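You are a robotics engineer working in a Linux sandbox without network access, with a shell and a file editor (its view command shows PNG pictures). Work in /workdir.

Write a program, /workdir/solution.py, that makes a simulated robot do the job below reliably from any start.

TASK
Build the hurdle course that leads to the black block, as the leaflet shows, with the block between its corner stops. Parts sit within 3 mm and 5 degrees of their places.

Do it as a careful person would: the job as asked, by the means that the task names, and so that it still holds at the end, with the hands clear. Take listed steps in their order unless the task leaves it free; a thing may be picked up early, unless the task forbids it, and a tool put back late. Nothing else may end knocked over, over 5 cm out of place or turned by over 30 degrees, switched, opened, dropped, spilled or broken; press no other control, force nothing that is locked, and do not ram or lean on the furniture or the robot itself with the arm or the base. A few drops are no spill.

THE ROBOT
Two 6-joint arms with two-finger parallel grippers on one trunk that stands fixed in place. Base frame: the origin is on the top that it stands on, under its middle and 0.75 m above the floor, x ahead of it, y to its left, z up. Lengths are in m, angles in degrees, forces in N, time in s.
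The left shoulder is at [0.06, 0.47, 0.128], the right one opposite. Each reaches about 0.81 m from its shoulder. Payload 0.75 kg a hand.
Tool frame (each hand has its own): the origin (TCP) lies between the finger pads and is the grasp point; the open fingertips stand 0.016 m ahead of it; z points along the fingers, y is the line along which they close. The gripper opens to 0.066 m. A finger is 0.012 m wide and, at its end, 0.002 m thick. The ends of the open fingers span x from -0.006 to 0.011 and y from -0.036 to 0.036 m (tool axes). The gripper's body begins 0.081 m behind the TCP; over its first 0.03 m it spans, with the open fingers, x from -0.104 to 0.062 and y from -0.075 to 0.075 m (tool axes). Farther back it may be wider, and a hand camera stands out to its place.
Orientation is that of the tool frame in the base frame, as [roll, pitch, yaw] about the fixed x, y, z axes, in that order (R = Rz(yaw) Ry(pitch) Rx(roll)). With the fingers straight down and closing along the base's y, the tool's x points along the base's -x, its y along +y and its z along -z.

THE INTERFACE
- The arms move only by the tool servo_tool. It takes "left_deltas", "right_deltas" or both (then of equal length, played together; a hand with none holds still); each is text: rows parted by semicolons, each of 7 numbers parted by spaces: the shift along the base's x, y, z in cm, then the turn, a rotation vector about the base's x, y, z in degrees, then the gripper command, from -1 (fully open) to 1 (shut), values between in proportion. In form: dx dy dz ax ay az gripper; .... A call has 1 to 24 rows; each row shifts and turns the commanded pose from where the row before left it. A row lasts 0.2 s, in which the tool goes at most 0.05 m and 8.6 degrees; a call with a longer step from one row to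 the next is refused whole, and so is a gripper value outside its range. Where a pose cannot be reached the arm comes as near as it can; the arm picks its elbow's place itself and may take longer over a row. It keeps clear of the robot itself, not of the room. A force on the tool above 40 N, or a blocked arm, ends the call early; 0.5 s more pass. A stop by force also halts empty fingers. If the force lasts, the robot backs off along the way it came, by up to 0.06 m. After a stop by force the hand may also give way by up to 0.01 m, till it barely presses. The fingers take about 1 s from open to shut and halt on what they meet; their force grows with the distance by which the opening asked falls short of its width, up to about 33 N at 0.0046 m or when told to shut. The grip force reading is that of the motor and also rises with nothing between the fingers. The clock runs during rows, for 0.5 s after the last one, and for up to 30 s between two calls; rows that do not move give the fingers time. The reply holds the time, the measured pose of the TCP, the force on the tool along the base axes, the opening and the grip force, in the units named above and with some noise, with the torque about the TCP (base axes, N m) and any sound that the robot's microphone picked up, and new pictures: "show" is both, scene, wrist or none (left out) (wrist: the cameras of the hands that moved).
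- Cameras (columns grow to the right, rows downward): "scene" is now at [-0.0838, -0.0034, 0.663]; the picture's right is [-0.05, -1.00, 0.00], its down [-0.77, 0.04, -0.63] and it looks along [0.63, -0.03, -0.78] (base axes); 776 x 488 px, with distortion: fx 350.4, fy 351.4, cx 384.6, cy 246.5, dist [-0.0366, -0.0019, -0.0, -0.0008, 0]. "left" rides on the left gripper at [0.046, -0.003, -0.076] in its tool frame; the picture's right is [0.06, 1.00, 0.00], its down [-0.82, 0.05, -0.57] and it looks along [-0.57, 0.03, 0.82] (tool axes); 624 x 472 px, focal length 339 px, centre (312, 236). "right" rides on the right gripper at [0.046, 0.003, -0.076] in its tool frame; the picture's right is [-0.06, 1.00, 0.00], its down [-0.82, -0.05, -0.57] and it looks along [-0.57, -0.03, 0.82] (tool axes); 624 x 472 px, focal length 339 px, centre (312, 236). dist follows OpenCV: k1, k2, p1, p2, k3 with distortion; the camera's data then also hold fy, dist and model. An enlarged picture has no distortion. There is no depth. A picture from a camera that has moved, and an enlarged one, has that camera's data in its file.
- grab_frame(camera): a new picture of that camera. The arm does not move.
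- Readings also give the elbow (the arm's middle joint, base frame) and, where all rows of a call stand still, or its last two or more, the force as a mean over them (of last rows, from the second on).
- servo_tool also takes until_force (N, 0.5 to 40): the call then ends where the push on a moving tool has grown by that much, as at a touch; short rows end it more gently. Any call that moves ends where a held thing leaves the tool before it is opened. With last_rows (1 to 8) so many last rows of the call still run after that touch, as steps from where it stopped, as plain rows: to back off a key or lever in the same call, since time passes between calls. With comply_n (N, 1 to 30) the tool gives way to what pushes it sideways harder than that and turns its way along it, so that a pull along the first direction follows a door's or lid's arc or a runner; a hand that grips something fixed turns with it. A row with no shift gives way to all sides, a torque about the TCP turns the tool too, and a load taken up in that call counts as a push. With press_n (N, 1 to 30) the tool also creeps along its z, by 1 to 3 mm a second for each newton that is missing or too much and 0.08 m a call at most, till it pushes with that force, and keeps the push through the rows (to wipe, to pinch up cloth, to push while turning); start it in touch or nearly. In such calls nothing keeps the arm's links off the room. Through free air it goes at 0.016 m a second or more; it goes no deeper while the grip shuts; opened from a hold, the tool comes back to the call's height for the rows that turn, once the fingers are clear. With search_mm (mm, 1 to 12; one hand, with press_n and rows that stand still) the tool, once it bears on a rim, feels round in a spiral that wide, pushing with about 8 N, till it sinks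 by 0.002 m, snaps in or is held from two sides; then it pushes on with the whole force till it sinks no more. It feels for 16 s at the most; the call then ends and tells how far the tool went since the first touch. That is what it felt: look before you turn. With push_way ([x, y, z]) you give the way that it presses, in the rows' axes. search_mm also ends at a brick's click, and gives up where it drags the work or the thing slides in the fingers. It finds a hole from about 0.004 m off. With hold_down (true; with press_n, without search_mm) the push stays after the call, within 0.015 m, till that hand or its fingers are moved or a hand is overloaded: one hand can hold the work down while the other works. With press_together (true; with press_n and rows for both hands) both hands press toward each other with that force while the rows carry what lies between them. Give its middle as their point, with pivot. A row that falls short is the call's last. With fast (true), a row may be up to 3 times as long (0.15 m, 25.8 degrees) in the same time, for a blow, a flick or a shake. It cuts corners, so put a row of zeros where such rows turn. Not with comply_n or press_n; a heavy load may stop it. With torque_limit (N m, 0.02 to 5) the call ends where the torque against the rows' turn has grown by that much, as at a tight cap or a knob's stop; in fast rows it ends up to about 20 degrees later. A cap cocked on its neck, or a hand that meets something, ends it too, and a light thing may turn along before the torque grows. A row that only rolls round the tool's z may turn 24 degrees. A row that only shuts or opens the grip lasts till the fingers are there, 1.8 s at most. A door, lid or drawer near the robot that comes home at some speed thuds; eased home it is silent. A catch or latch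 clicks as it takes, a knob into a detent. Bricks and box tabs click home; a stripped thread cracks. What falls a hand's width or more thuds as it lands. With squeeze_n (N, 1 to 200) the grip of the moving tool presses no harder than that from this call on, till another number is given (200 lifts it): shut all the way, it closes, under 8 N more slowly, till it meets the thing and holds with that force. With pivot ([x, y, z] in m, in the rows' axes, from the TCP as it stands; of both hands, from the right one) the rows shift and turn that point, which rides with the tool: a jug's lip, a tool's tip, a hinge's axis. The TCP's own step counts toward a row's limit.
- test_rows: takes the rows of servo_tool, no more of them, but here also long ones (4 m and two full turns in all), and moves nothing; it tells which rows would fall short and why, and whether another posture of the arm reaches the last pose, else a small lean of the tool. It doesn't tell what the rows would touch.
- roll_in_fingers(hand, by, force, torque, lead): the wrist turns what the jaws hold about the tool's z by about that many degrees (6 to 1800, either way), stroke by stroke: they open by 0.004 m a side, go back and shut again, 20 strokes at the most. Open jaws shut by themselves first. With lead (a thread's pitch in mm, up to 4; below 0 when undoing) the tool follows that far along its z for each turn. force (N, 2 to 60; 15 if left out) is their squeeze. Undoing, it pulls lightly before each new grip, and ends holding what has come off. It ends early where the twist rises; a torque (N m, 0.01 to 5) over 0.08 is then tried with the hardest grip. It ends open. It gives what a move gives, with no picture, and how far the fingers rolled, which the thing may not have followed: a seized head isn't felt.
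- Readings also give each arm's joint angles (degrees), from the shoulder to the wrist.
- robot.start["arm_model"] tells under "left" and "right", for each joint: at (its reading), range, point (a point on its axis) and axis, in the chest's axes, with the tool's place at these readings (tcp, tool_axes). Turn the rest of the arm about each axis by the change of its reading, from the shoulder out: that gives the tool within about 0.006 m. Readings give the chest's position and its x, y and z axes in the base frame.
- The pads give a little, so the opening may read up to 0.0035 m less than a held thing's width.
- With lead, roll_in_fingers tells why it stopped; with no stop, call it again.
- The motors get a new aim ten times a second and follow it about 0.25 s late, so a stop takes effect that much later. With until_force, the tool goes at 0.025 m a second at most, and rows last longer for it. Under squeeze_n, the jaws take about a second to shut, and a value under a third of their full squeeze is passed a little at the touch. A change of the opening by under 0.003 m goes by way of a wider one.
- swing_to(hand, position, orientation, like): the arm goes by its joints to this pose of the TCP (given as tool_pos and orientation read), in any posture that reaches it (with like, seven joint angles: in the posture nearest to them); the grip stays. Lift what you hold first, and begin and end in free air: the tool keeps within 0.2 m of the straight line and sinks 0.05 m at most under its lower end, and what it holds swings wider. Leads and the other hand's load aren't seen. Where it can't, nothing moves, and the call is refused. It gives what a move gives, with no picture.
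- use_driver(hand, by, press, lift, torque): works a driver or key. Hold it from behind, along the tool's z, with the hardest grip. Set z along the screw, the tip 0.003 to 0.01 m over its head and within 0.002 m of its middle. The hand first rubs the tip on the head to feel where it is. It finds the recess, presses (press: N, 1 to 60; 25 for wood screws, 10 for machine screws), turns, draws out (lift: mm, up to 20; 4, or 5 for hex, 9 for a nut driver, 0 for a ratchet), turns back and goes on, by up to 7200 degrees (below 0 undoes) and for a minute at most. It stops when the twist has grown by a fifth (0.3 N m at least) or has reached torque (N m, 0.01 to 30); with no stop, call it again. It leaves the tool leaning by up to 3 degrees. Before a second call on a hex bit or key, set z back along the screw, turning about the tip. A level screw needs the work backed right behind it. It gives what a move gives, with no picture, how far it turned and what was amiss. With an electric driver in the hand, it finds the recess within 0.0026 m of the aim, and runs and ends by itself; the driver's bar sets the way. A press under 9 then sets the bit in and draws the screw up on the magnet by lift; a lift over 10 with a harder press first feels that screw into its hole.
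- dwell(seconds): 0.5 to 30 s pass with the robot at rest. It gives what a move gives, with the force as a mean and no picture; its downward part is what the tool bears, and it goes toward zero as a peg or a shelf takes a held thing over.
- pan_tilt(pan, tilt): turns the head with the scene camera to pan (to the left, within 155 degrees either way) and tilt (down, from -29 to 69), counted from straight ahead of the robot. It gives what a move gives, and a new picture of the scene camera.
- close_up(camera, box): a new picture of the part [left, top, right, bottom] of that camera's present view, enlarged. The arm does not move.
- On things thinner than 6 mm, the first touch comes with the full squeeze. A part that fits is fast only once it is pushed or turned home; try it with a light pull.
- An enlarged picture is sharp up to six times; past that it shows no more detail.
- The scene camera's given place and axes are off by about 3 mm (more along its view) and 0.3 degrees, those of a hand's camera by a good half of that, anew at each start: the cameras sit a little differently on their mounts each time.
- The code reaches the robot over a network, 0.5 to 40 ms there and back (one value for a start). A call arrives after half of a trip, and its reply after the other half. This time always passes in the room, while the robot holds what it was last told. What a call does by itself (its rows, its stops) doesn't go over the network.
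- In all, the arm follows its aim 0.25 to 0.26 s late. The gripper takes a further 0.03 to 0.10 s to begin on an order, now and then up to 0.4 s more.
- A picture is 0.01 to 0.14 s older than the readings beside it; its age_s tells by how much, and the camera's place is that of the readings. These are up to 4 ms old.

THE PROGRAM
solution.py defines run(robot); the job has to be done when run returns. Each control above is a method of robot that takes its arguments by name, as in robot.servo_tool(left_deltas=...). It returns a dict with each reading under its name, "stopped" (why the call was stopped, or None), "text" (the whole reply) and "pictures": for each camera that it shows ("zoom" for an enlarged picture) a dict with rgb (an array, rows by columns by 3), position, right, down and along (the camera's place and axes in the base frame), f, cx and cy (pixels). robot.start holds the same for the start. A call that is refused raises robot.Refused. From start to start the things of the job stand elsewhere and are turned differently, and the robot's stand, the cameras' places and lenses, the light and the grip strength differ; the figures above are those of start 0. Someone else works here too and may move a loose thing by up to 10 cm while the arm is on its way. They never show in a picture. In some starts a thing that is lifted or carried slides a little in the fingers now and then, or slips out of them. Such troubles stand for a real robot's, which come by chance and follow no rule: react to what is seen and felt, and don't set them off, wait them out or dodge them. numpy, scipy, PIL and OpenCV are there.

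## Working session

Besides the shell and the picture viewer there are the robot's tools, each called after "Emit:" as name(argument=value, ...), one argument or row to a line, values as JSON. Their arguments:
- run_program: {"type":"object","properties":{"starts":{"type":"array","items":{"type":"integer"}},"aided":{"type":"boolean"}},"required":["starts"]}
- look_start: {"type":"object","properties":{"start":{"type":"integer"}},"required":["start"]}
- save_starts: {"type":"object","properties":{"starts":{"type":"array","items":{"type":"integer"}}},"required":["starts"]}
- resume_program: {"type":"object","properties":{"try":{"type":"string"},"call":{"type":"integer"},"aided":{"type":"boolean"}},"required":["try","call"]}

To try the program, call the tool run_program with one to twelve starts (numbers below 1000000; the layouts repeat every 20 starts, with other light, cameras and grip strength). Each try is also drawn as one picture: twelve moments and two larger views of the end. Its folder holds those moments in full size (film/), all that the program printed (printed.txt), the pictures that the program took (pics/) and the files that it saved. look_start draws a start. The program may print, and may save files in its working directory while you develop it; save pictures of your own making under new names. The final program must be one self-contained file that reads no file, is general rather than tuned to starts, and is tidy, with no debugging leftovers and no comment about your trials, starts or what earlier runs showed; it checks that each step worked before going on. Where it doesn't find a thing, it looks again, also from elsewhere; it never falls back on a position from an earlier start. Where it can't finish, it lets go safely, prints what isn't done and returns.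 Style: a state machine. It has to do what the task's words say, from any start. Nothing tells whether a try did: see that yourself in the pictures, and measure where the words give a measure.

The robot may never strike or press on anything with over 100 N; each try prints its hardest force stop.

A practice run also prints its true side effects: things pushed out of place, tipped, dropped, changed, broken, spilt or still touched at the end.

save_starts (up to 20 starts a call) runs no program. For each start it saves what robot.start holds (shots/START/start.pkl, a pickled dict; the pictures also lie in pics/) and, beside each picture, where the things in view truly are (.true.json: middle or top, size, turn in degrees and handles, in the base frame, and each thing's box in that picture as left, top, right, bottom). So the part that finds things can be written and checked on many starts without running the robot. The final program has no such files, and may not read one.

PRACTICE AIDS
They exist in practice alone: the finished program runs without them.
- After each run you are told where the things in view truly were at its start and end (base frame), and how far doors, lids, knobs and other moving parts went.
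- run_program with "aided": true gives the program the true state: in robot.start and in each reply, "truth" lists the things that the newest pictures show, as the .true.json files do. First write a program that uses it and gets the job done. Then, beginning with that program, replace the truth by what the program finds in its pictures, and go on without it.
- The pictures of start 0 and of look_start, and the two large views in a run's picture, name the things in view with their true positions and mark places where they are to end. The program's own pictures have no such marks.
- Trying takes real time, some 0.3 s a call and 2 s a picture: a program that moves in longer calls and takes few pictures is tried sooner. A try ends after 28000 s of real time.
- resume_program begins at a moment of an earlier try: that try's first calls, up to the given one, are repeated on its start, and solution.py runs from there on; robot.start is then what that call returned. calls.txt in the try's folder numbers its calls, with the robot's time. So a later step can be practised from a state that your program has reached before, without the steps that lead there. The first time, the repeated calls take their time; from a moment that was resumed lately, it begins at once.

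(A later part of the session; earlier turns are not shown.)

```bash
cd /workdir && cat src/d_arm.py src/e_world.py
```

```text
# ---------------------------------------------------------------- the arms

SHOULDERS = {'left': (0.06, 0.47, 0.128), 'right': (0.06, -0.47, 0.128)}
JOINT_SIGNS = {'left': np.array([-1, 1, 1, -1, 1, -1]), 'right': np.ones(6)}
UPPER_ARM, FOREARM, HAND = np.array([0.05955, 0, 0.3]), 0.3, 0.1997
REACH = 0.585
LINK = block_solid((-50, -50, -40), (65, 50, 345))
JOINT_LOW = np.array([-150, -98, 33, -115, 15, -170]) * DEG
JOINT_HIGH = np.array([150, 66, 168, 115, 121, 170]) * DEG
TYPICAL_LOAD = np.array([1, 7, 3.5, 0.3, 0.3, 0.05])
JOINT_SAG = np.array([0, -1.2, -0.35, -0.27, -0.24, -0.1]) * DEG
JOINT_FRICTION = np.array([0.12, 1.0, 0.37, 0.13, 0.2, 0.2]) * DEG
JOINT_STILL = np.array([0.02, 0.02, 0.025, 0.06, 0.06, 0.15]) * DEG
MODEL_DOUBT = np.r_[np.full(6, 2 * DEG), np.array([0.01, 1, 1, 0.4, 0.4, 0.1]) * DEG,
                    np.full(3, 0.3 * DEG), np.full(3, 5 * MM), np.full(3, 0.2 * DEG), np.full(3, 1.5 * MM)]
MODEL_NOISE = np.r_[np.full(3, 0.08 * DEG), np.full(3, 0.3 * MM)]
FAST, SLOW, GENTLE = 32 * MM, 10 * MM, 3.5 * MM


def spins(axis, angles):
    i, j = (axis + 1) % 3, (axis + 2) % 3
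    result = np.zeros(np.shape(angles) + (3, 3))
    result[..., axis, axis] = 1
    result[..., i, i] = result[..., j, j] = np.cos(angles)
    result[..., j, i] = np.sin(angles)
    result[..., i, j] = -np.sin(angles)
    return result


def links_of(joints):
    """The elbow, the wrist and the rotation after each joint, from the shoulder."""
    rotations = list(itertools.accumulate((spins(axis, joints[..., k]) for k, axis in enumerate((2, 1, 1, 2, 1, 2))),
                                          np.matmul))
    elbow = rotations[1] @ UPPER_ARM
    return elbow, elbow + rotations[2][..., 2] * FOREARM, rotations


def tool_of(joints):
    _, wrist, rotations = links_of(joints)
    frames = np.zeros(joints.shape[:-1] + (4, 4))
    frames[..., :3, :3], frames[..., :3, 3], frames[..., 3, 3] = rotations[5], wrist + rotations[5][..., 2] * HAND, 1
    return frames


def joints_of(frames):
    """Joint angles for tool poses counted from the shoulder; out of reach the arm is stretched."""
    wrist = frames[..., :3, 3] - HAND * frames[..., :3, 2]
    upper, offset = np.linalg.norm(UPPER_ARM), np.arctan2(UPPER_ARM[0], UPPER_ARM[2])
    bend = np.arccos(np.clip(((wrist ** 2).sum(-1) - upper ** 2 - FOREARM ** 2) / (2 * upper * FOREARM), -1, 1))
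    waist = np.arctan2(wrist[..., 1], wrist[..., 0])
    shoulder = (np.arctan2(np.hypot(wrist[..., 0], wrist[..., 1]), wrist[..., 2]) - offset
                - np.arctan2(FOREARM * np.sin(bend), upper + FOREARM * np.cos(bend)))
    rest = np.swapaxes(spins(2, waist) @ spins(1, shoulder + bend + offset), -1, -2) @ frames[..., :3, :3]
    return np.stack([waist, shoulder, bend + offset, np.arctan2(rest[..., 1, 2], rest[..., 0, 2]),
                     np.arccos(np.clip(rest[..., 2, 2], -1, 1)), np.arctan2(rest[..., 2, 1], -rest[..., 2, 0])], -1)


def within_limits(joints):
    return ((joints > JOINT_LOW) & (joints < JOINT_HIGH)).all(-1)


def load_of(joints):
    """The torque of the arm's weight on each joint, as a share of a typical one."""
    elbow, wrist, rotations = links_of(joints)
    forward, hand = rotations[2][..., 2], rotations[5]
    masses = [(0.8, elbow * 0.7), (0.35, elbow + forward * 0.1), (0.45, elbow + forward * 0.24),
              (0.12, wrist + hand[..., 2] * 0.045), (0.6, wrist + hand @ (-0.015, 0, 0.085))]
    hinges = [(0 * elbow, rotations[0][..., 1]), (elbow, rotations[0][..., 1]), (wrist, forward),
              (wrist, rotations[3][..., 1]), (wrist, hand[..., 2])]
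    torques = [sum((axis * np.cross(centre - point, -9.81 * mass * UP)).sum(-1) for mass, centre in masses[k:])
               for k, (point, axis) in enumerate(hinges)]
    return np.stack([0 * torques[0]] + torques, -1) / TYPICAL_LOAD


def read_pose(reply, side):
    return pose(reply[f'{side}_tool_pos'], Rotation.from_euler('xyz', reply[f'{side}_orientation'], True).as_matrix())


def subdivided(path, stride, swing=6.5 * DEG):
    """The joint path, without its first point, in steps that move the tool by a stride at the most."""
    path = np.asarray(path)
    dense = np.vstack([np.linspace(a, b, 12, endpoint=False) for a, b in zip(path, path[1:])] + [path[-1:]])
    tools = tool_of(dense)
    turned = np.arccos(np.clip(((tools[1:, :3, :3] * tools[:-1, :3, :3]).sum((1, 2)) - 1) / 2, -1, 1))
    effort = np.maximum(np.linalg.norm(np.diff(tools[:, :3, 3], axis=0), axis=1) / stride,
                        np.maximum(turned, abs(np.diff(dense, axis=0)).max(1)) / swing)
    done = np.r_[0, np.cumsum(effort + 1e-9)]
    wanted = np.linspace(0, done[-1], int(done[-1]) + 2)[1:]
    return np.stack([np.interp(wanted, done, column) for column in dense.T], 1)


class Interrupted(Exception):
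    """A move ended early or somewhere else than it should."""


class Arm:
    """One arm. Its joints are the true angles, which a calibration derives from the readings."""

    def __init__(self, robot, side):
        self.robot, self.side, self.shoulder = robot, side, pose(SHOULDERS[side])
        self.errors, self.sightings = np.zeros(len(MODEL_DOUBT)), []
        self.doubt = np.diag(MODEL_DOUBT ** 2)
        self.told_mount = inverse(read_pose(robot.start, side)) @ told_pose(robot.start['pictures'][side])
        self.white = white_of(robot.start['pictures'][side])
        self.grip, self.way, self.trims = -1.0, np.zeros(6), np.zeros((2, 6))
        self.command, self.synced = None, False
        self.note(robot.start)

    def note(self, reply):
        self.reading = joints_of(inverse(self.shoulder) @ read_pose(reply, self.side))
        self.opening = reply[f'{self.side}_gripper_width']
        return reply

    def look(self, point=None, half_width=None, screens=()):
        """A view of the hand's camera, enlarged round a point if one is given; the hand is among its screens."""
        if point is None:
            picture = self.robot.grab_frame(camera=self.side)['pictures'][self.side]
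        else:
            picture = enlarged(self.robot, self.side, self.robot.start['pictures'][self.side],
                               self.tool @ self.mount, point, half_width)
        self.reading = joints_of(inverse(self.shoulder) @ told_pose(picture) @ inverse(self.told_mount))
        return View(picture, self.tool @ self.mount, self.white, hand_solids(self.tool, self.opening)[:2] + list(screens))

    # ---- the calibrated model

    def cameras_at(self, readings, errors):
        joints = readings + errors[:6] + errors[6:12] * load_of(readings)
        return nudged(self.shoulder, errors[12:18]) @ tool_of(joints) @ nudged(self.told_mount, errors[18:])

    @property
    def base(self):
        return nudged(self.shoulder, self.errors[12:18])

    @property
    def mount(self):
        return nudged(self.told_mount, self.errors[18:])

    @property
    def joints(self):
        return self.reading + self.errors[:6] + self.errors[6:12] * load_of(self.reading)

    @property
    def tool(self):
        return self.tools_at(self.joints)

    def tools_at(self, joints):
        return self.base @ tool_of(joints)

    def forearm_points(self, joints):
        """Points along the underside of the forearm."""
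        elbow, wrist, _ = links_of(joints)
        middle = apply(self.base, elbow[:, None] + (wrist - elbow)[:, None] * np.linspace(0, 1.1, 16)[:, None])
        return np.hstack([middle + offset for offset in np.array([(0, 0, -45), (25, 25, -35), (25, -25, -35),
                                                                  (-25, 25, -35), (-25, -25, -35)]) * MM])

    def link_solids(self, into):
        """The upper arm and the forearm as they stand, in the frame into which a pose leads."""
        elbow, _, rotations = links_of(self.joints)
        return [(LINK, into @ self.base @ frame) for frame in (pose(rotation=rotations[1]), pose(elbow, rotations[2]))]

    def solve(self, tools):
        return joints_of(inverse(self.base) @ tools)

    def camera_slopes(self, readings):
        """The cameras at some readings, and how they move with each error of the model."""
        cameras = self.cameras_at(readings, self.errors)
        moved = np.array([self.cameras_at(readings, self.errors + step) for step in np.eye(len(self.errors)) * 1e-6])
        skew = moved[..., :3, :3] @ np.swapaxes(cameras[:, :3, :3], 1, 2)
        steps = np.concatenate([skew[..., (2, 0, 1), (1, 2, 0)], moved[..., :3, 3] - cameras[:, :3, 3]], -1)
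        return cameras, steps.transpose(1, 2, 0) / 1e-6

    def camera_doubt(self):
        slope = self.camera_slopes(self.reading[None])[1][0]
        return np.sqrt(np.diag(slope @ self.doubt @ slope.T) + MODEL_NOISE ** 2)

    def learn(self, sighting):
        """Refits the model with one more measured camera pose."""
        spread = np.linalg.inv(sighting.weight + np.eye(6)) + np.diag(MODEL_NOISE ** 2)
        self.sightings.append((self.reading, sighting.frame, np.linalg.inv(spread)))
        readings, frames, weights = (np.array(column) for column in zip(*self.sightings))
        for _ in range(4):
            cameras, slopes = self.camera_slopes(readings)
            gaps = np.array([difference(camera, frame) for camera, frame in zip(cameras, frames)])
            trust = 1 / np.maximum(1, np.einsum('ni,nij,nj->n', gaps, weights, gaps) / 20) ** 0.5
            weighted = np.swapaxes(slopes, 1, 2) @ weights * trust[:, None, None]
            self.doubt = np.linalg.inv((weighted @ slopes).sum(0) + np.diag(MODEL_DOUBT ** -2))
            self.errors = self.errors + self.doubt @ ((weighted @ gaps[..., None]).sum(0)[:, 0]
                                                      - self.errors / MODEL_DOUBT ** 2)

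    # ---- moving

    def swing(self, tool):
        """Goes by the robot's own path to a pose as it reads, after which the command is known."""
        angles = np.insert(joints_of(inverse(self.shoulder) @ tool) * JOINT_SIGNS[self.side], 2, 0) / DEG
        reply = self.note(self.robot.swing_to(
            hand=self.side, position=tool[:3, 3].tolist(), like=angles.tolist(),
            orientation=Rotation.from_matrix(tool[:3, :3]).as_euler('xyz', degrees=True).tolist()))
        if reply['stopped']:
            self.command = None
            raise Interrupted(reply['stopped'])
        self.command, self.way, self.synced = tool, np.zeros(6), True

    def lag(self, readings, way):
        """By how much the command has to lead joints that move the given way."""
        return JOINT_SAG * load_of(readings) + JOINT_FRICTION * way + np.where(way > 0, self.trims[1], self.trims[0])

    def send(self, commands):
        """Plays commanded tool poses, one to a row."""
        rows, last, self.command = [], self.command, None
        for command in commands:
            step = difference(last, command)
            count = int(max(np.linalg.norm(step[:3]) / (8.3 * DEG), np.linalg.norm(step[3:]) / 0.048)) + 1
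            row = (*step[3:] * 100 / count, *step[:3] / DEG / count, self.grip)
            rows += [' '.join(f'{value:.4f}' for value in row)] * count
            last = command
        for first in range(0, len(rows), 24):
            reply = self.note(self.robot.servo_tool(**{f'{self.side}_deltas': ';'.join(rows[first:first + 24])}))
            if reply['stopped']:
                raise Interrupted(reply['stopped'])
        self.command = last

    def follow(self, legs, stride, free=True):
        """Moves along legs of joint angles, pausing at the corners and leading each joint by its friction."""
        start, mark, aims = self.joints, self.reading, []
        for leg in legs:
            joints = subdivided([start, *np.atleast_2d(leg)], stride)
            readings = joints - self.errors[:6] - self.errors[6:12] * load_of(joints - self.errors[:6])
            before = readings[0] - joints[0] + start
            for reading in readings:
                moved = abs(reading - mark) > JOINT_STILL
                way, mark = np.where(moved, np.sign(reading - mark), self.way), np.where(moved, reading, mark)
                if (way != self.way)[:3].any() and (stride < FAST or reading is readings[0] or not aims):
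                    aims.append(before + self.lag(before, way))
                self.way, before = way, reading
                aims.append(reading + self.lag(reading, way))
            aims.append(aims[-1])
            start = joints[-1]
        self.send(self.shoulder @ tool_of(np.array(aims)))
        short = before - self.reading
        if free:
            if np.linalg.norm(self.tool[:3, 3] - self.tools_at(start)[:3, 3]) > 15 * MM or abs(short).max() > 4 * DEG:
                self.command = None
                raise Interrupted('the arm did not get there')
            self.trims[(self.way > 0).astype(int), range(6)] += 0.6 * np.clip(short, -0.6 * DEG, 0.6 * DEG)

    def line_to(self, tool):
        """Joint angles along the straight way from the present tool pose to another."""
        start = self.tool
        step = difference(start, tool)
        shares = np.linspace(0, 1, int(np.linalg.norm(step[3:]) / (8 * MM)) + 2)[1:]
        joints = self.solve(np.array([nudged(start, step * share) for share in shares]))
        if abs(np.diff(np.vstack([self.joints, joints]), axis=0)).max() > 60 * DEG:
            raise Interrupted('no straight way')
        return joints

    def glide(self, tool, stride=SLOW, free=True):
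        self.follow([self.line_to(tool)], stride, free)

    def settle(self, tool, tolerances, point=(0, 0, 0)):
        """Corrects until a point of the tool is within the tolerances (sideways, in height) of where it belongs."""
        for _ in range(3):
            miss = difference(self.tool, tool, point)
            if np.hypot(*miss[3:5]) < tolerances[0] and abs(miss[5]) < tolerances[1] and abs(miss[:3]).max() < DEG:
                break
            self.glide(tool)

    def set_opening(self, opening):
        self.grip = float(np.clip(1 - 2 * opening / OPEN, -1, 1))
        self.send([self.command] * 2)

    def regain(self):
        """After a move that ended early, takes the command to be what would hold the arm where it is."""
        self.command, self.synced = self.shoulder @ tool_of(self.reading + self.lag(self.reading, self.way)), False

    def back_off(self, shift):
        """Shifts the command as it stands, which leaves the arm free of whatever it pressed on."""
        before = self.reading
        self.send([shifted(self.command, shift * share) for share in np.linspace(0.2, 1, 5)])
        self.way = np.where(abs(self.reading - before) > JOINT_STILL, np.sign(self.reading - before), self.way)
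        if not self.synced:
            self.regain()
# ---------------------------------------------------------------- what stands on the table

FLAT_DOUBT = np.r_[1e-4, 1e-4, 0.05, 0.01, 0.01, 1e-5]
SEATED_DOUBT = np.r_[0.05, 0.05, 0.1, 0.003, 0.003, 0.003]
HELD_DOUBT = np.r_[0.7 * DEG, 4 * DEG, 0.7 * DEG, 2 * MM, 0.8 * MM, 2 * MM]


@dataclass(eq=False)
< truncated lines 290-440 >
...0 if solid.size > 0.1 else HOLDER_DEPTH
            heights[inside] = np.maximum(heights[inside], solid.points[:, 2].max() - depth)
        return heights

    def settled(self, shape, frame, way=UP):
        """The pose moved along a direction until the shape rests on what is under it."""
        for _ in range(3):
            points = apply(frame, shape.cloud)
            frame = shifted(frame, -way / way[2] * (points[:, 2] - self.floor_under(points)).min())
        return frame

    # ---- pictures of the head camera

    def look_at(self, point, half_width, screens=()):
        picture = enlarged(self.robot, 'scene', self.picture, self.camera, point, half_width)
        return View(picture, self.camera, self.white, screens, 1.2 * MM)

    def overview(self):
        """The head camera's whole view without distortion, with sharper enlargements of the table set in."""
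        picture, scale = self.picture, 2.3
        plain = self.robot.grab_frame(camera='scene')['pictures']['scene']['rgb']
        lens = np.array([[picture['f'], 0, picture['cx'] - 0.5], [0, picture['fy'], picture['cy'] - 0.5], [0, 0, 1]])
        focal, size = picture['f'] * scale, (np.array(plain.shape[1::-1]) * scale).astype(int)
        ideal = np.array([[focal, 0, size[0] / 2 - 0.5], [0, focal, size[1] / 2 - 0.5], [0, 0, 1]])
        grid = cv2.initUndistortRectifyMap(lens, np.array(picture['dist'], float), None, ideal, tuple(size), cv2.CV_32FC1)
        whole = View({'rgb': cv2.remap(plain, *grid, cv2.INTER_LINEAR), 'f': focal, 'cx': size[0] / 2, 'cy': size[1] / 2},
                     self.camera, self.white)
        for y in (0.42, -0.42, 0.0):
            tile = self.look_at(np.array([0.35, y, 0]), 0.235)
            ratio = focal / tile.focal
            warp = np.c_[np.eye(2) * ratio, whole.middle - tile.middle * ratio]
            cv2.warpAffine(tile.rgb, warp, tuple(size), whole.rgb, cv2.INTER_LINEAR, cv2.BORDER_TRANSPARENT)
        return whole

    # ---- the things that stay

    def turn_head(self, pan, tilt):
        """Turns the head and calibrates its camera on the plate; False if it doesn't see the plate."""
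        self.picture = self.robot.pan_tilt(pan=pan, tilt=tilt)['pictures']['scene']
        self.camera, self.white = told_pose(self.picture), white_of(self.picture)
        camera = self.find_plate(self.overview())
        if camera is not None:
            self.camera = camera
        return camera is not None

    def find_plate(self, view):
        """Finds the plate by its marks; gives the head camera's pose as they show it, or None."""
        cell = 2 * MM
        ground = np.moveaxis(np.mgrid[-0.1:0.8:cell, -0.7:0.7:cell, PLATE_TOP:1], 0, -1)[:, :, 0]
        dark = cv2.GaussianBlur(sample(darkness(view, 25), view.project(ground)), (0, 0), 0.8)
        probes, weights = mark_probes()
        found = []
        for yaw in np.arange(0, 360, 2) * DEG:
            stencil = np.zeros((181, 181), np.float32)
            np.add.at(stencil, tuple(np.round(apply(turn(2, yaw), probes)[:, :2] / cell + 90).astype(int).T), weights)
            _, score, _, (column, row) = cv2.minMaxLoc(cv2.matchTemplate(dark, stencil, cv2.TM_CCORR))
            found.append((score, pose((*ground[row + 90, column + 90, :2], 0)) @ turn(2, yaw)))
        plate = max(found, key=lambda entry: entry[0])[1]
        views = [self.look_at(apply(plate, (0, y, PLATE_TOP)), 0.1) for y in (-0.085, 0.085)]
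        sighting = sight_plate(views, plate, np.r_[np.full(3, 0.03), np.full(3, 0.02)], (14, 10, 6, 4, 2, 2))
        if sighting.match < (0.35 if self.goals else 0.6) or sighting.count < 80:
            return None
        seen = self.camera @ inverse(sighting.frame) @ plate
        self.plate = pose((*seen[:2, 3], 0)) @ turn(2, np.arctan2(seen[1, 0], seen[0, 0]))
        self.goals = course_goals(self.plate)
        return self.plate @ inverse(plate) @ sighting.frame

    def plate_stays(self, view):
        """Whether the plate's marks show where they are expected."""
        seen, found, ends, normals = mark_edges(view.behind(self.solids()[1:]), self.plate, 3)
        gaps = abs(((ends - view.project(apply(self.plate, MARK_POINTS))) * normals).sum(1))
        return (found & (gaps < 1.2)).sum() >= 0.4 * seen.sum()

    def find_upright(self, shape, view, mask, area, yaws):
        """The best place for a big upright thing within an area (low x, high x, low y, high y) of the plate's frame."""
        seeds = [self.plate @ pose((x, y, 0)) for x in np.arange(*area[:2], 0.08) for y in np.arange(*area[2:], 0.08)]
        found = [(0.0, None)]
        for seed in seeds:
            if sample(mask, view.project(apply(seed, shape.cloud[::7]))).mean() > 0.3:
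                found.append(match_silhouettes(shape, view, [seed @ turn(2, yaw * DEG) for yaw in yaws], mask, 0.06)[0])
        score, frame = max(found, key=lambda entry: entry[0])
        if score < 0.45:
            return None
        frame = match_silhouettes(shape, view, [frame @ turn(2, yaw * DEG) for yaw in range(-6, 7, 2)], mask, 0.02)[0][1]
        return fit_part(shape, frame, [view], FLAT_DOUBT, (12, 8, 5, 3, 2)).frame

    def find_fixtures(self, view):
        """Finds the kit boards with their holders, and the things that stand at the back."""
        self.floors, self.fixtures = [(PLATE.solids[0], self.plate)], list(self.ROBOT)
        view = view.behind(self.floors)
        filled = cv2.morphologyEx(view.colour('wood'), cv2.MORPH_CLOSE, np.ones((35, 35), np.uint8))

        def blackness(fittings, frame):
            return sum(sample(view.colour('black'), view.project(apply(frame, (solid.points + solid.centre) / 2))).mean()
                       - 0.3 for solid in fittings.solids)

        for side in (-1, 1):
            board = self.find_upright(BOARD, view, filled, (-0.12, 0.17, *sorted((side * 0.2, side * 0.5))), range(-45, 45, 9))
            if board is None:
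                continue
            fittings, board = max(itertools.product(FITTINGS, board @ quarter_turns(4)), key=lambda entry: blackness(*entry))
            close = self.look_at(board[:3, 3], 0.12)
            close.slack = 0.1 * MM
            board = fit_part(fittings, board, [close], FLAT_DOUBT / 2, (8, 6, 4, 3, 2, 1.5)).frame
            self.floors += [(solid, board) for solid in BOARD.solids + fittings.solids]
            filled *= 1 - silhouette(BOARD, board, view)
        for shape, mask, yaws in ((CARTON, filled, (-12, 0, 12)), (LEAFLET, view.colour('paper'), (-12, 0, 12)),
                                  (BOTTLE, view.colour('crimson'), (0,))):
            frame = self.find_upright(shape, view, mask, (0.12, 0.45, -0.65, 0.65), yaws)
            if frame is not None:
                self.fixtures += [(solid, frame) for solid in shape.solids]

    # ---- the parts

    def lying_guesses(self, kind, view, point):
        """All resting poses of a kind that put its centre where a view shows a point."""
        pixel, guesses = view.project(point), []
        floor = self.floor_under(view.ground(pixel, 0.02)[None])[0]
        for frame in kind.resting_turns:
            centre = apply(frame, kind.shape.centre)
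            guesses.append(shifted(frame, view.ground(pixel, floor + centre[2] - kind.shape.lowest(frame)) - centre))
        return guesses

    def likely_poses(self, kind, view, point, wander):
        """Resting poses, unlike each other, that look like what a view shows near a point."""
        shape, frames = kind.shape, []
        for score, frame in match_silhouettes(shape, view, self.lying_guesses(kind, view, point),
                                              view.colour(shape.colour), wander):
            twins = frame @ np.array(kind.symmetries)
            if score > 0.3 and not any(turned_alike(twins, other, 1.5 * kind.yaw_step * DEG).any() for other in frames):
                frames.append(frame)
        return [self.settled(shape, frame, unit(view.eye - point)) for frame in frames[:10]]

    def identify(self, kind, view, point):
        """The part of a kind that a view shows near a point, or None."""
        fits = [fit_part(kind.shape, guess, [view], resting_doubt(kind, guess))
                for guess in self.likely_poses(kind, view, point, 0.012)]
        fits = [fit for fit in fits if fit.match > 0.42 and fit.hits.sum() >= 15]
        if not fits:
            return None
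        frame = max(fits, key=lambda fit: fit.match + overlap(kind.shape, fit.frame, view)).frame
        return Part(kind, self.settled(kind.shape, frame, unit(view.eye - point)), view, examined=False)

    def mask_out(self, view, kind, but=None):
        """Takes the known parts of a kind out of a view's colour map."""
        for part in self.parts:
            if part.kind is kind and part is not but:
                view.colour(kind.shape.colour)[silhouette(kind.shape, part.frame, view) > 0] = 0

    def remeasure(self, part, view):
        """Refines a part's pose with a close view from the hand; False if that doesn't show the part."""
        kind, shape = part.kind, part.kind.shape
        self.mask_out(view, kind, but=part)
        frame = self.settled(shape, part.frame, unit(view.eye - part.centre))
        if abs(frame[2, 3] - part.frame[2, 3]) > 4 * MM:
            frame = part.frame
        found = [fit_again(part, frame @ like, view) for like in kind.lookalikes]
        if found[0][1].matches[0] < 0.8 or not part.examined:
            guesses = self.likely_poses(kind, view, part.centre, max(0.02, shape.size / 2))
            found += [fit_again(part, guess, view) for guess in guesses]
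        _, fit = max(found, key=lambda entry: entry[0] + 0.05 * (entry is found[0]))
        if fit.matches[0] < 0.45 or fit.hits[0] < 20:
            return False
        part.frame = fit.frame
        return True

    def unexplained(self, kind, view):
        """Points of the kind's colour in a view, with their extent, that no known thing accounts for; biggest first."""
        shape = kind.shape
        known = np.zeros((view.height, view.width), np.uint8)
        for part in self.parts:
            if part.kind is kind:
                known |= silhouette(shape, part.frame, view)
        mask = view.colour(shape.colour) * (1 - cv2.dilate(known, np.ones((7, 7), np.uint8)))
        thin = np.ones((13, 13) if kind is BLOCK else (3, 3), np.uint8)
        _, _, boxes, middles = cv2.connectedComponentsWithStats(cv2.morphologyEx(np.uint8(mask > 0.5), cv2.MORPH_OPEN, thin))
        spots = []
        for box, middle in sorted(zip(boxes[1:], middles[1:]), key=lambda entry: -entry[0][4]):
            point = view.ground(middle, 0.02)
            scale = view.scale_at(point)
            least = 0.0025 if kind is BLOCK else 0.00006
            if least < box[4] / scale ** 2 < 0.03 and np.linalg.norm(point - self.plate[:3, 3]) < self.RANGE:
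                spots.append((point, max(box[2:4]) / scale))
        return mask, spots

    def find_part(self, kind, view, look_at):
        """Finds one more part of a kind in a wide view, takes a close look at it and adds it."""
        mask, spots = self.unexplained(kind, view)
        view = view.behind(self.fixtures)
        for point, extent in spots:
            wander = kind.shape.size if kind is BAR else max(extent / 2, 0.01)
            score, frame = match_silhouettes(kind.shape, view, self.lying_guesses(kind, view, point), mask, wander)[0]
            centre = apply(frame, kind.shape.centre)
            if score > 0.3 and view.shows(apply(frame, kind.shape.cloud)).mean() > 0.3:
                close = look_at(centre, kind.shape.size * 1.2, self.solids())
                self.mask_out(close, kind)
                part = self.identify(kind, close, centre)
                if part:
                    self.parts.append(part)
                    return True
        return False

    def coverage(self, part, view):
        """The share of a part's visible bulk that has its colour in a view (None if it is hidden)."""
        shape = part.kind.shape
        points = np.vstack([solid.centre + (solid.points - solid.centre) * share for share in (0.3, 0.6)
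                            for solid in shape.solids if solid.coloured and solid is not PEG])
        points = apply(part.frame, points)
        seen = view.behind(self.fixtures + [entry for other in self.parts if other is not part
                                            for entry in other.solids]).shows(points)
        return sample(view.colour(shape.colour), view.project(points[seen])).mean() if seen.mean() > 0.2 else None

    def find_seated(self, goal, view, look_at):
        """Adds the part that sits in or close to a goal, if a wide view shows one there."""
        part, shape = Part(goal.kind, goal.frame), goal.kind.shape
        if (self.coverage(part, view) or 0) > 0.6:
            close = look_at(part.centre, shape.size * 1.2, self.solids())
            fit = fit_alike(goal.kind, goal.frame, [close], np.r_[0.02, 0.02, 0.1, 0.004, 0.004, 0.0005])
            if fit.match > 0.55:
                self.parts.append(Part(goal.kind, goal.frame if sits_in(goal, fit.frame) else fit.frame, close))

    def gather(self, view, look_at):
        """Looks in a wide view for the parts that are missing; look_at takes a close view with the same camera."""
        for kind in sorted(KINDS, key=lambda kind: -kind.shape.size * (kind is not BAR)):
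            for goal in self.goals:
                if goal.kind is kind and self.missing(kind) and not self.part_in(goal):
                    self.find_seated(goal, view, look_at)
            while self.missing(kind) and self.find_part(kind, view, look_at):
                pass

    def survey(self):
        """With the head camera: forgets the parts that are gone and looks for all that are missing."""
        view = self.overview()
        gone = [part for part in self.parts for share in [self.coverage(part, view)] if share is not None and share < 0.6]
        self.parts = [part for part in self.parts if part not in gone]
        moved = not self.plate_stays(view) and self.find_plate(view) is not None
        if moved or len(gone) > 1 or not self.floors:
            self.find_fixtures(view)
        self.gather(view, self.look_at)

    # ---- the state of the course

    def missing(self, kind):
        return sum(part.kind is kind for part in self.parts) < kind.count

    def part_in(self, goal):
        """The known part that sits in a goal, or None."""
        return next((part for part in self.parts if part.kind is goal.kind and sits_in(goal, part.frame)), None)

    def open_goals(self):
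        """The goals of the leaflet's first unfinished step."""
        left = [goal for goal in self.goals if not self.part_in(goal)]
        return [goal for goal in left if goal.step == left[0].step]

    def loose_parts(self, kinds=KINDS):
        seated = [self.part_in(goal) for goal in self.goals]
        return [part for part in self.parts if part.kind in kinds and part not in seated]
```

```bash
cd /workdir && sed -n 1,165p src/e_world.py
```

```text
# ---------------------------------------------------------------- what stands on the table

FLAT_DOUBT = np.r_[1e-4, 1e-4, 0.05, 0.01, 0.01, 1e-5]
SEATED_DOUBT = np.r_[0.05, 0.05, 0.1, 0.003, 0.003, 0.003]
HELD_DOUBT = np.r_[0.7 * DEG, 4 * DEG, 0.7 * DEG, 2 * MM, 0.8 * MM, 2 * MM]


@dataclass(eq=False)
class Part:
    """A part that has been found, with the close view that showed it. One view alone can mislead."""
    kind: Kind
    frame: np.ndarray
    view: View = None
    examined: bool = True

    @property
    def centre(self):
        return apply(self.frame, self.kind.shape.centre)

    @property
    def solids(self):
        return [(solid, self.frame) for solid in self.kind.shape.solids]


def sits_in(goal, frame):
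    """Whether a measured pose is that of a goal. Sockets, stops and grooves leave no play but upward
    and along a bar, so more error of measurement is allowed in the other directions."""
    shape, twins = goal.kind.shape, goal.frame @ np.array(goal.kind.symmetries)
    x, y, z = (apply(inverse(goal.frame) @ frame, shape.centre) - shape.centre) / MM
    if abs(x) > (2.3 if goal.kind is BAR else 4) or abs(y) > 4 or not -5 < z < 2:
        return False
    if shape.axis is None:
        return turned_alike(twins, frame, 4.5 * DEG).any()
    return min(angle_between(frame[:3, shape.axis], twin[:3, shape.axis]) for twin in twins) < 4.5 * DEG


class Relief:
    """A height map of the obstacles, widened by a few margins, on a grid of millimetres."""
    CORNER, CELLS = np.array([-0.3, -1.0]), (1200, 2000)
    MARGINS = np.array([0, 1.5, 3, 6, 12]) * MM
    OVERHEAD = np.array([0.8, 1.2, 1.6, 9]) * MM
    LEVEL = 0.1 * MM

    def __init__(self, solids):
        self.heights = np.zeros(self.CELLS, np.uint16)
        for solid, frame in solids:
            self.draw(solid, frame)
        self.maps = [self.heights]
        for radius in (2, 1, 3, 6):
            disc = np.uint8(np.hypot(*np.mgrid[-radius:radius + 1, -radius:radius + 1]) < radius + 0.2)
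            self.maps.append(cv2.dilate(self.maps[-1], disc if radius > 1 else np.ones((3, 3), np.uint8)))

    def draw(self, solid, frame):
        corners = (apply(frame, solid.points)[:, :2] - self.CORNER) / MM
        low = np.clip(corners.min(0) - 3, 0, self.CELLS).astype(int)
        high = np.clip(corners.max(0) + 4, 0, self.CELLS).astype(int)
        x, y = (np.arange(low[k], high[k], dtype=np.float32) * MM + self.CORNER[k] for k in (0, 1))
        top, bottom = np.full((len(x), len(y)), 6.0, np.float32), np.full((len(x), len(y)), -6.0, np.float32)
        for a, b, c, d in solid.planes @ inverse(frame):
            level = (solid.radius * 0.7 - d - a * x[:, None] - b * y) / (c if abs(c) > 1e-6 else 1e-6)
            if c > -1e-6:
                top = np.minimum(top, level)
            else:
                bottom = np.maximum(bottom, level)
        window = self.heights[low[0]:high[0], low[1]:high[1]]
        np.maximum(window, (np.where(top > bottom, top, 0).clip(0) / self.LEVEL + 0.5).astype(np.uint16), out=window)

    def cells(self, points):
        cells = ((points[..., :2] - self.CORNER.astype(np.float32)) / np.float32(MM) + 0.5).astype(np.int32)
        return cells[..., 0].clip(0, self.CELLS[0] - 1) * self.CELLS[1] + cells[..., 1].clip(0, self.CELLS[1] - 1)

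    def heights_under(self, points):
        return self.maps[2].ravel()[self.cells(points)] * self.LEVEL

    def room_of(self, points):
        """The widest margin that each set of points (sets, points, 3) keeps; zero if it touches."""
        levels = np.full(len(points), len(self.OVERHEAD))
        cells, heights = self.cells(points).ravel(), points[..., 2].ravel()
        near = np.arange(len(cells))
        for level in reversed(range(len(self.OVERHEAD))):
            near = near[heights[near] < self.maps[level + 1].ravel()[cells[near]] * self.LEVEL + self.OVERHEAD[level]]
            levels[near // points.shape[1]] = level
        return self.MARGINS[levels]

    def room(self, frames, cloud):
        frames = frames.astype(np.float32)
        return self.room_of(cloud.astype(np.float32) @ np.swapaxes(frames[:, :3, :3], 1, 2) + frames[:, None, :3, 3])


def resting_doubt(kind, frame, height=4 * MM):
    """How far a guessed pose of a loose part may be off; upright parts stand straight."""
    tilt = 0.04 if kind is BAR else 0.005 if frame[2, 2] > 0.995 else 0.12
    return np.r_[tilt, tilt, 0.2, 0.01, 0.01, height]


def overlap(shape, frame, view):
    """How well the posed shape's silhouette covers its colour in a view, 0 to 1."""
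    return match_silhouettes(shape, view, [frame], view.colour(shape.colour), 0)[0][0]


def fit_again(part, guess, view):
    """Fits a part to a new view, and to its first one too if it hasn't moved since; gives the fit's merit with it."""
    shape, sigma, reaches = part.kind.shape, resting_doubt(part.kind, guess, MM), (6, 4, 3, 2, 1.2, 0.8, 0.6)
    alone = both = fit_part(shape, guess, [view], sigma, reaches)
    if part.view is not None and alone.match > 0.3:
        both = fit_part(shape, guess, [view, part.view], sigma, reaches)
    agree = both.matches[0] > alone.match - 0.12 and both.matches[-1] > 0.45
    return alone.match + both.match + overlap(shape, alone.frame, view), both if agree else alone


def fit_alike(kind, guess, views, sigma):
    """The fit from a guess, unless a pose that looks much like it fits clearly better."""
    fits = [fit_part(kind.shape, guess @ like, views, sigma) for like in kind.lookalikes]
    return max(fits, key=lambda fit: fit.match + 0.04 * (fit is fits[0]))


def fit_held(kind, held, views):
    """The pose of a part between the fingers, where it may have slid or swung; a cone's turn only shows at its peg."""
    def best_of(guesses, sigma):
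        fits = [fit_part(kind.shape, guess, views, sigma) for guess in guesses]
        return max(fits, key=lambda fit: fit.match * fit.hits.sum() ** 0.3)

    fit = best_of([held], HELD_DOUBT)
    if fit.match < 0.6:
        guesses = [nudged(held, np.r_[0, tilt * DEG, 0, x * MM, 0, z * MM], inverse(held)[:3, 3])
                   for tilt in (-14, 0, 14) for x in (-7, 0, 7) for z in (-6, 0, 6, 12)]
        fit = best_of([fit.frame] + guesses, HELD_DOUBT * (1, 2, 1, 2, 1, 2))
    if kind is CONE:
        return best_of([fit.frame @ turn(2, twist * DEG) for twist in (0, 15, -15, 30, -30, 45)], HELD_DOUBT / 2)
    return fit_alike(kind, fit.frame, views, HELD_DOUBT) if len(kind.lookalikes) > 1 else fit


class World:
    """The plate, the fixtures and the parts, as the head camera finds them."""
    RANGE = 0.66
    ROBOT = [(Solid(np.vstack([round_points([(0, 65)], 12), round_points([(450, 40)], 12) - (0.08, 0, 0)])), pose((0.01, 0, 0)))]
    ROBOT += [(Solid(round_points([(0, 112), (25, 112), (135, 60)], 12)), pose((x, y, 0))) for x, y, _ in SHOULDERS.values()]

    def __init__(self, robot):
        self.robot = robot
        self.plate = self.picture = self.camera = self.white = None
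        self.floors, self.fixtures, self.parts, self.goals = [], [], [], []

    def solids(self, without=None):
        return self.floors + self.fixtures + [entry for part in self.parts if part is not without for entry in part.solids]

    def relief(self, without=None):
        """The obstacles; a part that hasn't been examined counts as all that it might be."""
        cube = box_points((-1.5, -1.5, -1.5), (1.5, 1.5, 1.5))
        return Relief(self.solids(without) + [(Solid(cube * part.kind.shape.size), pose(part.centre))
                                              for part in self.parts if not part.examined and part is not without])

    def floor_under(self, points):
        """The height of the table, board or plate under each point, or of the socket or notch there."""
        heights = np.zeros(len(points))
        for solid, frame in self.floors:
            local = apply(inverse(frame), points)[:, :2]
            inside = (abs(local - solid.centre[:2]) < np.ptp(solid.points[:, :2], axis=0) / 2 - MM).all(1)
            depth = 3 * MM if solid in RACKS else 0 if solid.size > 0.1 else HOLDER_DEPTH
            heights[inside] = np.maximum(heights[inside], solid.points[:, 2].max() - depth)
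        return heights

    def settled(self, shape, frame, way=UP):
        """The pose moved along a direction until the shape rests on what is under it."""
        for _ in range(3):
```

```bash
cd /workdir && cat src/f_plan.py
```

```text
# ---------------------------------------------------------------- planning

LIFT = 28 * MM
FINGER_GAPS = ((8 * MM, 0.0), (3.5 * MM, 0.8))
ROOM_COSTS = np.array([np.inf, 2.5, 1.0, 0.1, 0.0])
REGRASP_COST = 4.0
JOINT_SPARE = np.array([5, 5, 12, 8, 8, 12]) * DEG


def backed(tools, distances):
    """Tool poses drawn back along their fingers."""
    result = np.array(tools)
    result[..., :3, 3] -= result[..., :3, 2] * np.asarray(distances)[..., None]
    return result


def rate(arm, grasps, frames, relief, wanted=None):
    """What each grasp costs on a part at each pose (inf where the arm can't do it), and how wide to open."""
    tools = (frames[None] @ grasps.frames[:, None]).reshape(-1, 4, 4)
    grasp = np.repeat(np.arange(len(grasps.frames)), len(frames))
    costs, openings = np.full(len(tools), np.inf), np.zeros(len(tools))
    left = np.flatnonzero((tools[:, 2, 2] < -np.cos(70 * DEG)) & (abs(tools[:, 2, 1]) < np.sin(42 * DEG))
                          & (True if wanted is None else wanted[grasp]))
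    stations = np.stack([backed(tools[left], grasps.backs[grasp[left]] * share) for share in (0, 0.3, 0.65, 1)]
                        + [shifted(tools[left], LIFT * UP)])
    joints = arm.solve(stations)
    able = within_limits(joints).all(0) & (abs(joints - joints[0]) < 50 * DEG).all((0, 2))
    spare = np.minimum(joints - JOINT_LOW, JOINT_HIGH - joints).min(0)
    costs_near_limits = np.zeros(len(tools))
    costs_near_limits[left] = 3 * np.maximum(0, 1 - spare / JOINT_SPARE).sum(1)
    left, stations, joints = left[able], stations[:4, able], joints[0, able]
    room = np.minimum(relief.room(stations[0], BODY_CLOUD), relief.room_of(arm.forearm_points(joints)))
    left, stations, joints, room = left[room > 0], stations[:, room > 0], joints[room > 0], room[room > 0]
    room = np.minimum(room, relief.room(stations[3], BODY_CLOUD))
    posture = (0.6 * (np.arccos(-tools[left, 2, 2].clip(-1)) / (30 * DEG)) ** 2 + 0.6 * (tools[left, 2, 1] / 0.35) ** 2
               + np.maximum(0, 35 * DEG - joints[:, 4]) / (20 * DEG) + 0.2 * (joints[:, 5] / np.pi) ** 2
               + costs_near_limits[left])
    for width in np.unique(grasps.widths[grasp[left]]):
        mine = grasps.widths[grasp[left]] == width
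        least = np.minimum(room[mine], relief.room(stations[0, mine], finger_cloud(width)))
        for gap, gap_cost in FINGER_GAPS:
            opening = min(width + 2 * gap, OPEN)
            rooms = [least] + [relief.room(station[mine], finger_cloud(opening)) for station in stations]
            cost = posture[mine] + gap_cost + ROOM_COSTS[np.searchsorted(Relief.MARGINS, np.min(rooms, 0))]
            better = left[mine][cost < costs[left[mine]]]
            openings[better], costs[left[mine]] = opening, np.minimum(cost, costs[left[mine]])
    return costs.reshape(-1, len(frames)), openings.reshape(-1, len(frames))


@dataclass(eq=False)
class Place:
    """Where a part may be let go, with the cost of doing so and of all that has to follow."""
    frame: np.ndarray
    cost: float
    goal: Goal = None
    settled: np.ndarray = None


@dataclass(eq=False)
class Move:
    """A part, the arm and the grasp to take it with, and the places to which it may go."""
    cost: float
    part: Part
    arm: Arm
    tool: np.ndarray
    grasp: int
    opening: float
    places: list


def free_spots(world, relief, part):
    """Flat, empty spots of the table, some between the arms and some near the part."""
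    step = 5
    heights = cv2.dilate(relief.heights, np.ones((step, step), np.uint8))[::step, ::step].astype(np.float32) * Relief.LEVEL
    points = np.dstack([(np.indices(heights.shape).transpose(1, 2, 0) * step * MM + Relief.CORNER), heights])

    def disc(radius):
        return cv2.getStructuringElement(cv2.MORPH_ELLIPSE, (2 * int(radius / MM / step) + 1,) * 2)

    footprint = disc(part.kind.shape.size + 10 * MM)
    flat = (cv2.dilate(heights, footprint) - cv2.erode(heights, footprint) < MM) & (heights < PLATE_TOP + MM)
    points, crowding = points[flat], (cv2.dilate(heights, disc(0.1)) - heights)[flat]
    table = np.vstack([apply(frame, solid.points) for solid, frame in world.floors] + list(SHOULDERS.values()))
    sides = ConvexHull(table[:, :2]).equations
    holes = apply(world.plate, np.array([(*hole, 0) for hole in HOLES]) * MM)[:, :2]
    usable = (points[:, :2] @ sides[:, :2].T + sides[:, 2]).max(1) < -0.03
    usable &= np.linalg.norm(points[:, None, :2] - holes, axis=2).min(1) > part.kind.shape.size + 8 * MM
    points, crowding = points[usable], crowding[usable]
    reaches = np.linalg.norm(points[:, None, :2] - np.array(list(SHOULDERS.values()))[:, :2], axis=2)
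    spots = []
    for count, remoteness in ((6, reaches.max(1)), (4, abs(reaches.min(1) - 0.38) + 0.3 * np.linalg.norm(points - part.centre, axis=1))):
        for _ in range(count):
            badness = remoteness + crowding.clip(0.02, 0.15)
            for spot in spots:
                badness[np.linalg.norm(points - spot, axis=1) < 0.06] = np.inf
            if len(badness) and np.isfinite(badness.min()):
                spots.append(points[badness.argmin()])
    return spots


def waystations(world, relief, part, arms):
    """Spots and poses in which a part can be put down on its way, priced by the cheapest way on from there."""
    kind, places = part.kind, []
    ends = [Place(goal.frame, 0.0, goal) for goal in world.goals if goal.kind is kind and not world.part_in(goal)]
    ends = [end for end in ends if end.goal.step == ends[0].goal.step]
    symmetries = np.array(kind.symmetries)
    for spot, yaw, (released, settled, cost) in itertools.product(
            free_spots(world, relief, part), np.arange(0, 360, 30 if kind in (STOP, BAR) else 45) * DEG, kind.set_downs):
        frames = [turn(2, yaw) @ upright_turn(up) for up in (released, settled)]
        frames = [shifted(frame, spot - (*apply(frame, kind.shape.centre)[:2], kind.shape.lowest(frame))) for frame in frames]
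        if not any(abs(place.frame @ symmetries - frames[0]).max((1, 2)).min() < 1e-6 for place in places[-40:]):
            places.append(Place(frames[0], cost + REGRASP_COST, None, frames[1]))
    put, take = {}, {}
    for arm in arms:
        for table, frames in ((put, [place.frame for place in places]), (take, [place.settled for place in places])):
            for frame in frames:
                key = (arm.side, frame.tobytes())
                table[key] = put[key] if key in put else rate(arm, kind.grasps, frame @ symmetries, relief)[0].min(1)
    direct = {arm: place_costs(arm, kind, kind.grasps, ends, relief).min(0, initial=np.inf) for arm in arms}
    onward = np.full(len(places), np.inf)
    for _ in range(3):
        after = {arm: np.min([direct[arm]] + [put[arm.side, place.frame.tobytes()] + place.cost + later
                                              for place, later in zip(places, onward)], 0) for arm in arms}
        onward = np.array([min((take[arm.side, place.settled.tobytes()] + after[arm]).min() for arm in arms)
                           for place in places])
    return [Place(place.frame, place.cost + later, None, place.settled)
            for place, later in zip(places, onward) if np.isfinite(later)]


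def place_costs(arm, kind, grasps, places, relief, wanted=None):
    """The cost of going on by each place (rows) with each grasp (columns)."""
    rows = [rate(arm, grasps, place.frame @ np.array(kind.symmetries), relief, wanted)[0].min(1) + place.cost
            + grasps.costs * (1.0 if place.goal else 0.3) for place in places]
    return np.array(rows).reshape(len(places), len(grasps.costs))


def cheapest_move(part, arms, places, relief, aversion):
    """The best way to take a part so that it can go to one of the places, or None."""
    kind, moves = part.kind, []
    frames = part.frame @ np.array(kind.symmetries)
    for arm in arms:
        costs, openings = rate(arm, kind.grasps, frames, relief)
        costs += aversion(arm, frames[None] @ kind.grasps.frames[:, None])
        wanted = np.isfinite(costs).any(1)
        if wanted.any():
            onward = place_costs(arm, kind, kind.grasps, places, relief, wanted)
            costs += onward.min(0)[:, None]
            grasp, twin = np.unravel_index(costs.argmin(), costs.shape)
            best = [places[k] for k in np.argsort(onward.min(1))[:40] if not places[k].goal]
            moves.append(Move(costs[grasp, twin], part, arm, frames[twin] @ kind.grasps.frames[grasp], grasp,
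                              openings[grasp, twin], [place for place in places if place.goal] + best))
    return min((move for move in moves if np.isfinite(move.cost)), key=lambda move: move.cost, default=None)


def gap_between(one, other):
    """The distance between two parts, seen from above."""
    first, second = (apply(part.frame, part.kind.shape.cloud)[:, :2] for part in (one, other))
    return cKDTree(first).query(second)[0].min()


def plan(world, arms, parts, goals, aversion):
    """The cheapest move of one of the parts toward a free goal, by way of a regrasp where that is better."""
    blockers = {goal: [part for part in world.loose_parts() if gap_between(part, Part(goal.kind, goal.frame)) < 3 * MM]
                for goal in goals}
    ends = {part: [Place(goal.frame, 0.0, goal) for goal in goals if set(blockers[goal]) <= {part}] for part in parts}
    reliefs = {part: world.relief(without=part) for part in parts if ends[part]}
    moves = [cheapest_move(part, arms, ends[part], relief, aversion) for part, relief in reliefs.items()]
    if not any(move and move.cost < 7 for move in moves):
        moves += [cheapest_move(part, arms, ends[part] + waystations(world, relief, part, arms), relief, aversion)
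                  for part, relief in reliefs.items()]
    return min(filter(None, moves), key=lambda move: move.cost, default=None)


def plan_clearing(world, arms, goals, aversion):
    """A move that takes away a loose part which keeps the hands from the goals or their parts, or None."""
    parts = world.loose_parts([goals[0].kind])
    wanted = parts + [Part(goal.kind, goal.frame) for goal in goals]
    gaps = {part: min(gap_between(part, other) for other in wanted) for part in world.loose_parts() if part not in parts}
    cleared = copy.copy(world)
    for part in sorted((part for part in gaps if gaps[part] < 0.1), key=gaps.get):
        cleared.parts = [other for other in cleared.parts if other is not part]
        if plan(cleared, arms, parts, goals, aversion):
            relief = world.relief(without=part)
            places = [place for place in waystations(world, relief, part, arms)
                      if all(gap_between(Part(part.kind, place.settled), other) > 0.06 for other in wanted)]
            return cheapest_move(part, arms, places, relief, aversion) if places else None
    return None


def rising(arm, joints, height):
    """Joint angles that raise the tool straight to a height, drawing in where the arm is too short."""
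    tool = tool_of(joints)
    rises = np.linspace(0, max(height - arm.tools_at(joints)[2, 3], 1e-4), 12)
    tools = np.repeat(tool[None], len(rises), 0)
    wrists = tool[:3, 3] - HAND * tool[:3, 2] + rises[:, None] * UP
    reach = max(REACH, np.linalg.norm(wrists[0]))
    wrists[:, :2] *= np.minimum(1, np.sqrt((reach ** 2 - wrists[:, 2] ** 2).clip(1e-4)) / np.hypot(*wrists[:, :2].T))[:, None]
    tools[:, :3, 3] = wrists + HAND * tool[:3, 2]
    path = np.unwrap(np.vstack([joints, joints_of(tools)]), axis=0)[1:]
    return np.clip(path, np.minimum(JOINT_LOW, joints), np.maximum(JOINT_HIGH, joints))


def find_path(arm, end, cloud, relief):
    """Legs of joint angles up, across and down to end, as low as keeps the cloud well clear; or None."""
    def rooms(joints):
        return np.minimum(relief.room(arm.tools_at(joints), cloud), relief.room_of(arm.forearm_points(joints)))

    start = arm.joints
    heights = arm.tools_at(np.array([start, end]))[:, 2, 3]
    for height in np.arange(heights.min(), 0.46, 0.015):
        up, down = rising(arm, start, height), rising(arm, end, height)
        across_rooms = rooms(np.vstack([up[-1], subdivided([up[-1], down[-1]], 12 * MM, 3 * DEG)]))
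        if across_rooms.min() == Relief.MARGINS[-1]:
            if all(room.min() >= min(room[0], 6 * MM) for room in (rooms(up), rooms(down))):
                return [leg for leg, needed in ((up, height > heights[0] + MM), (down[-1], True),
                                                (down[::-1], height > heights[1] + MM)) if needed]
    return None
```

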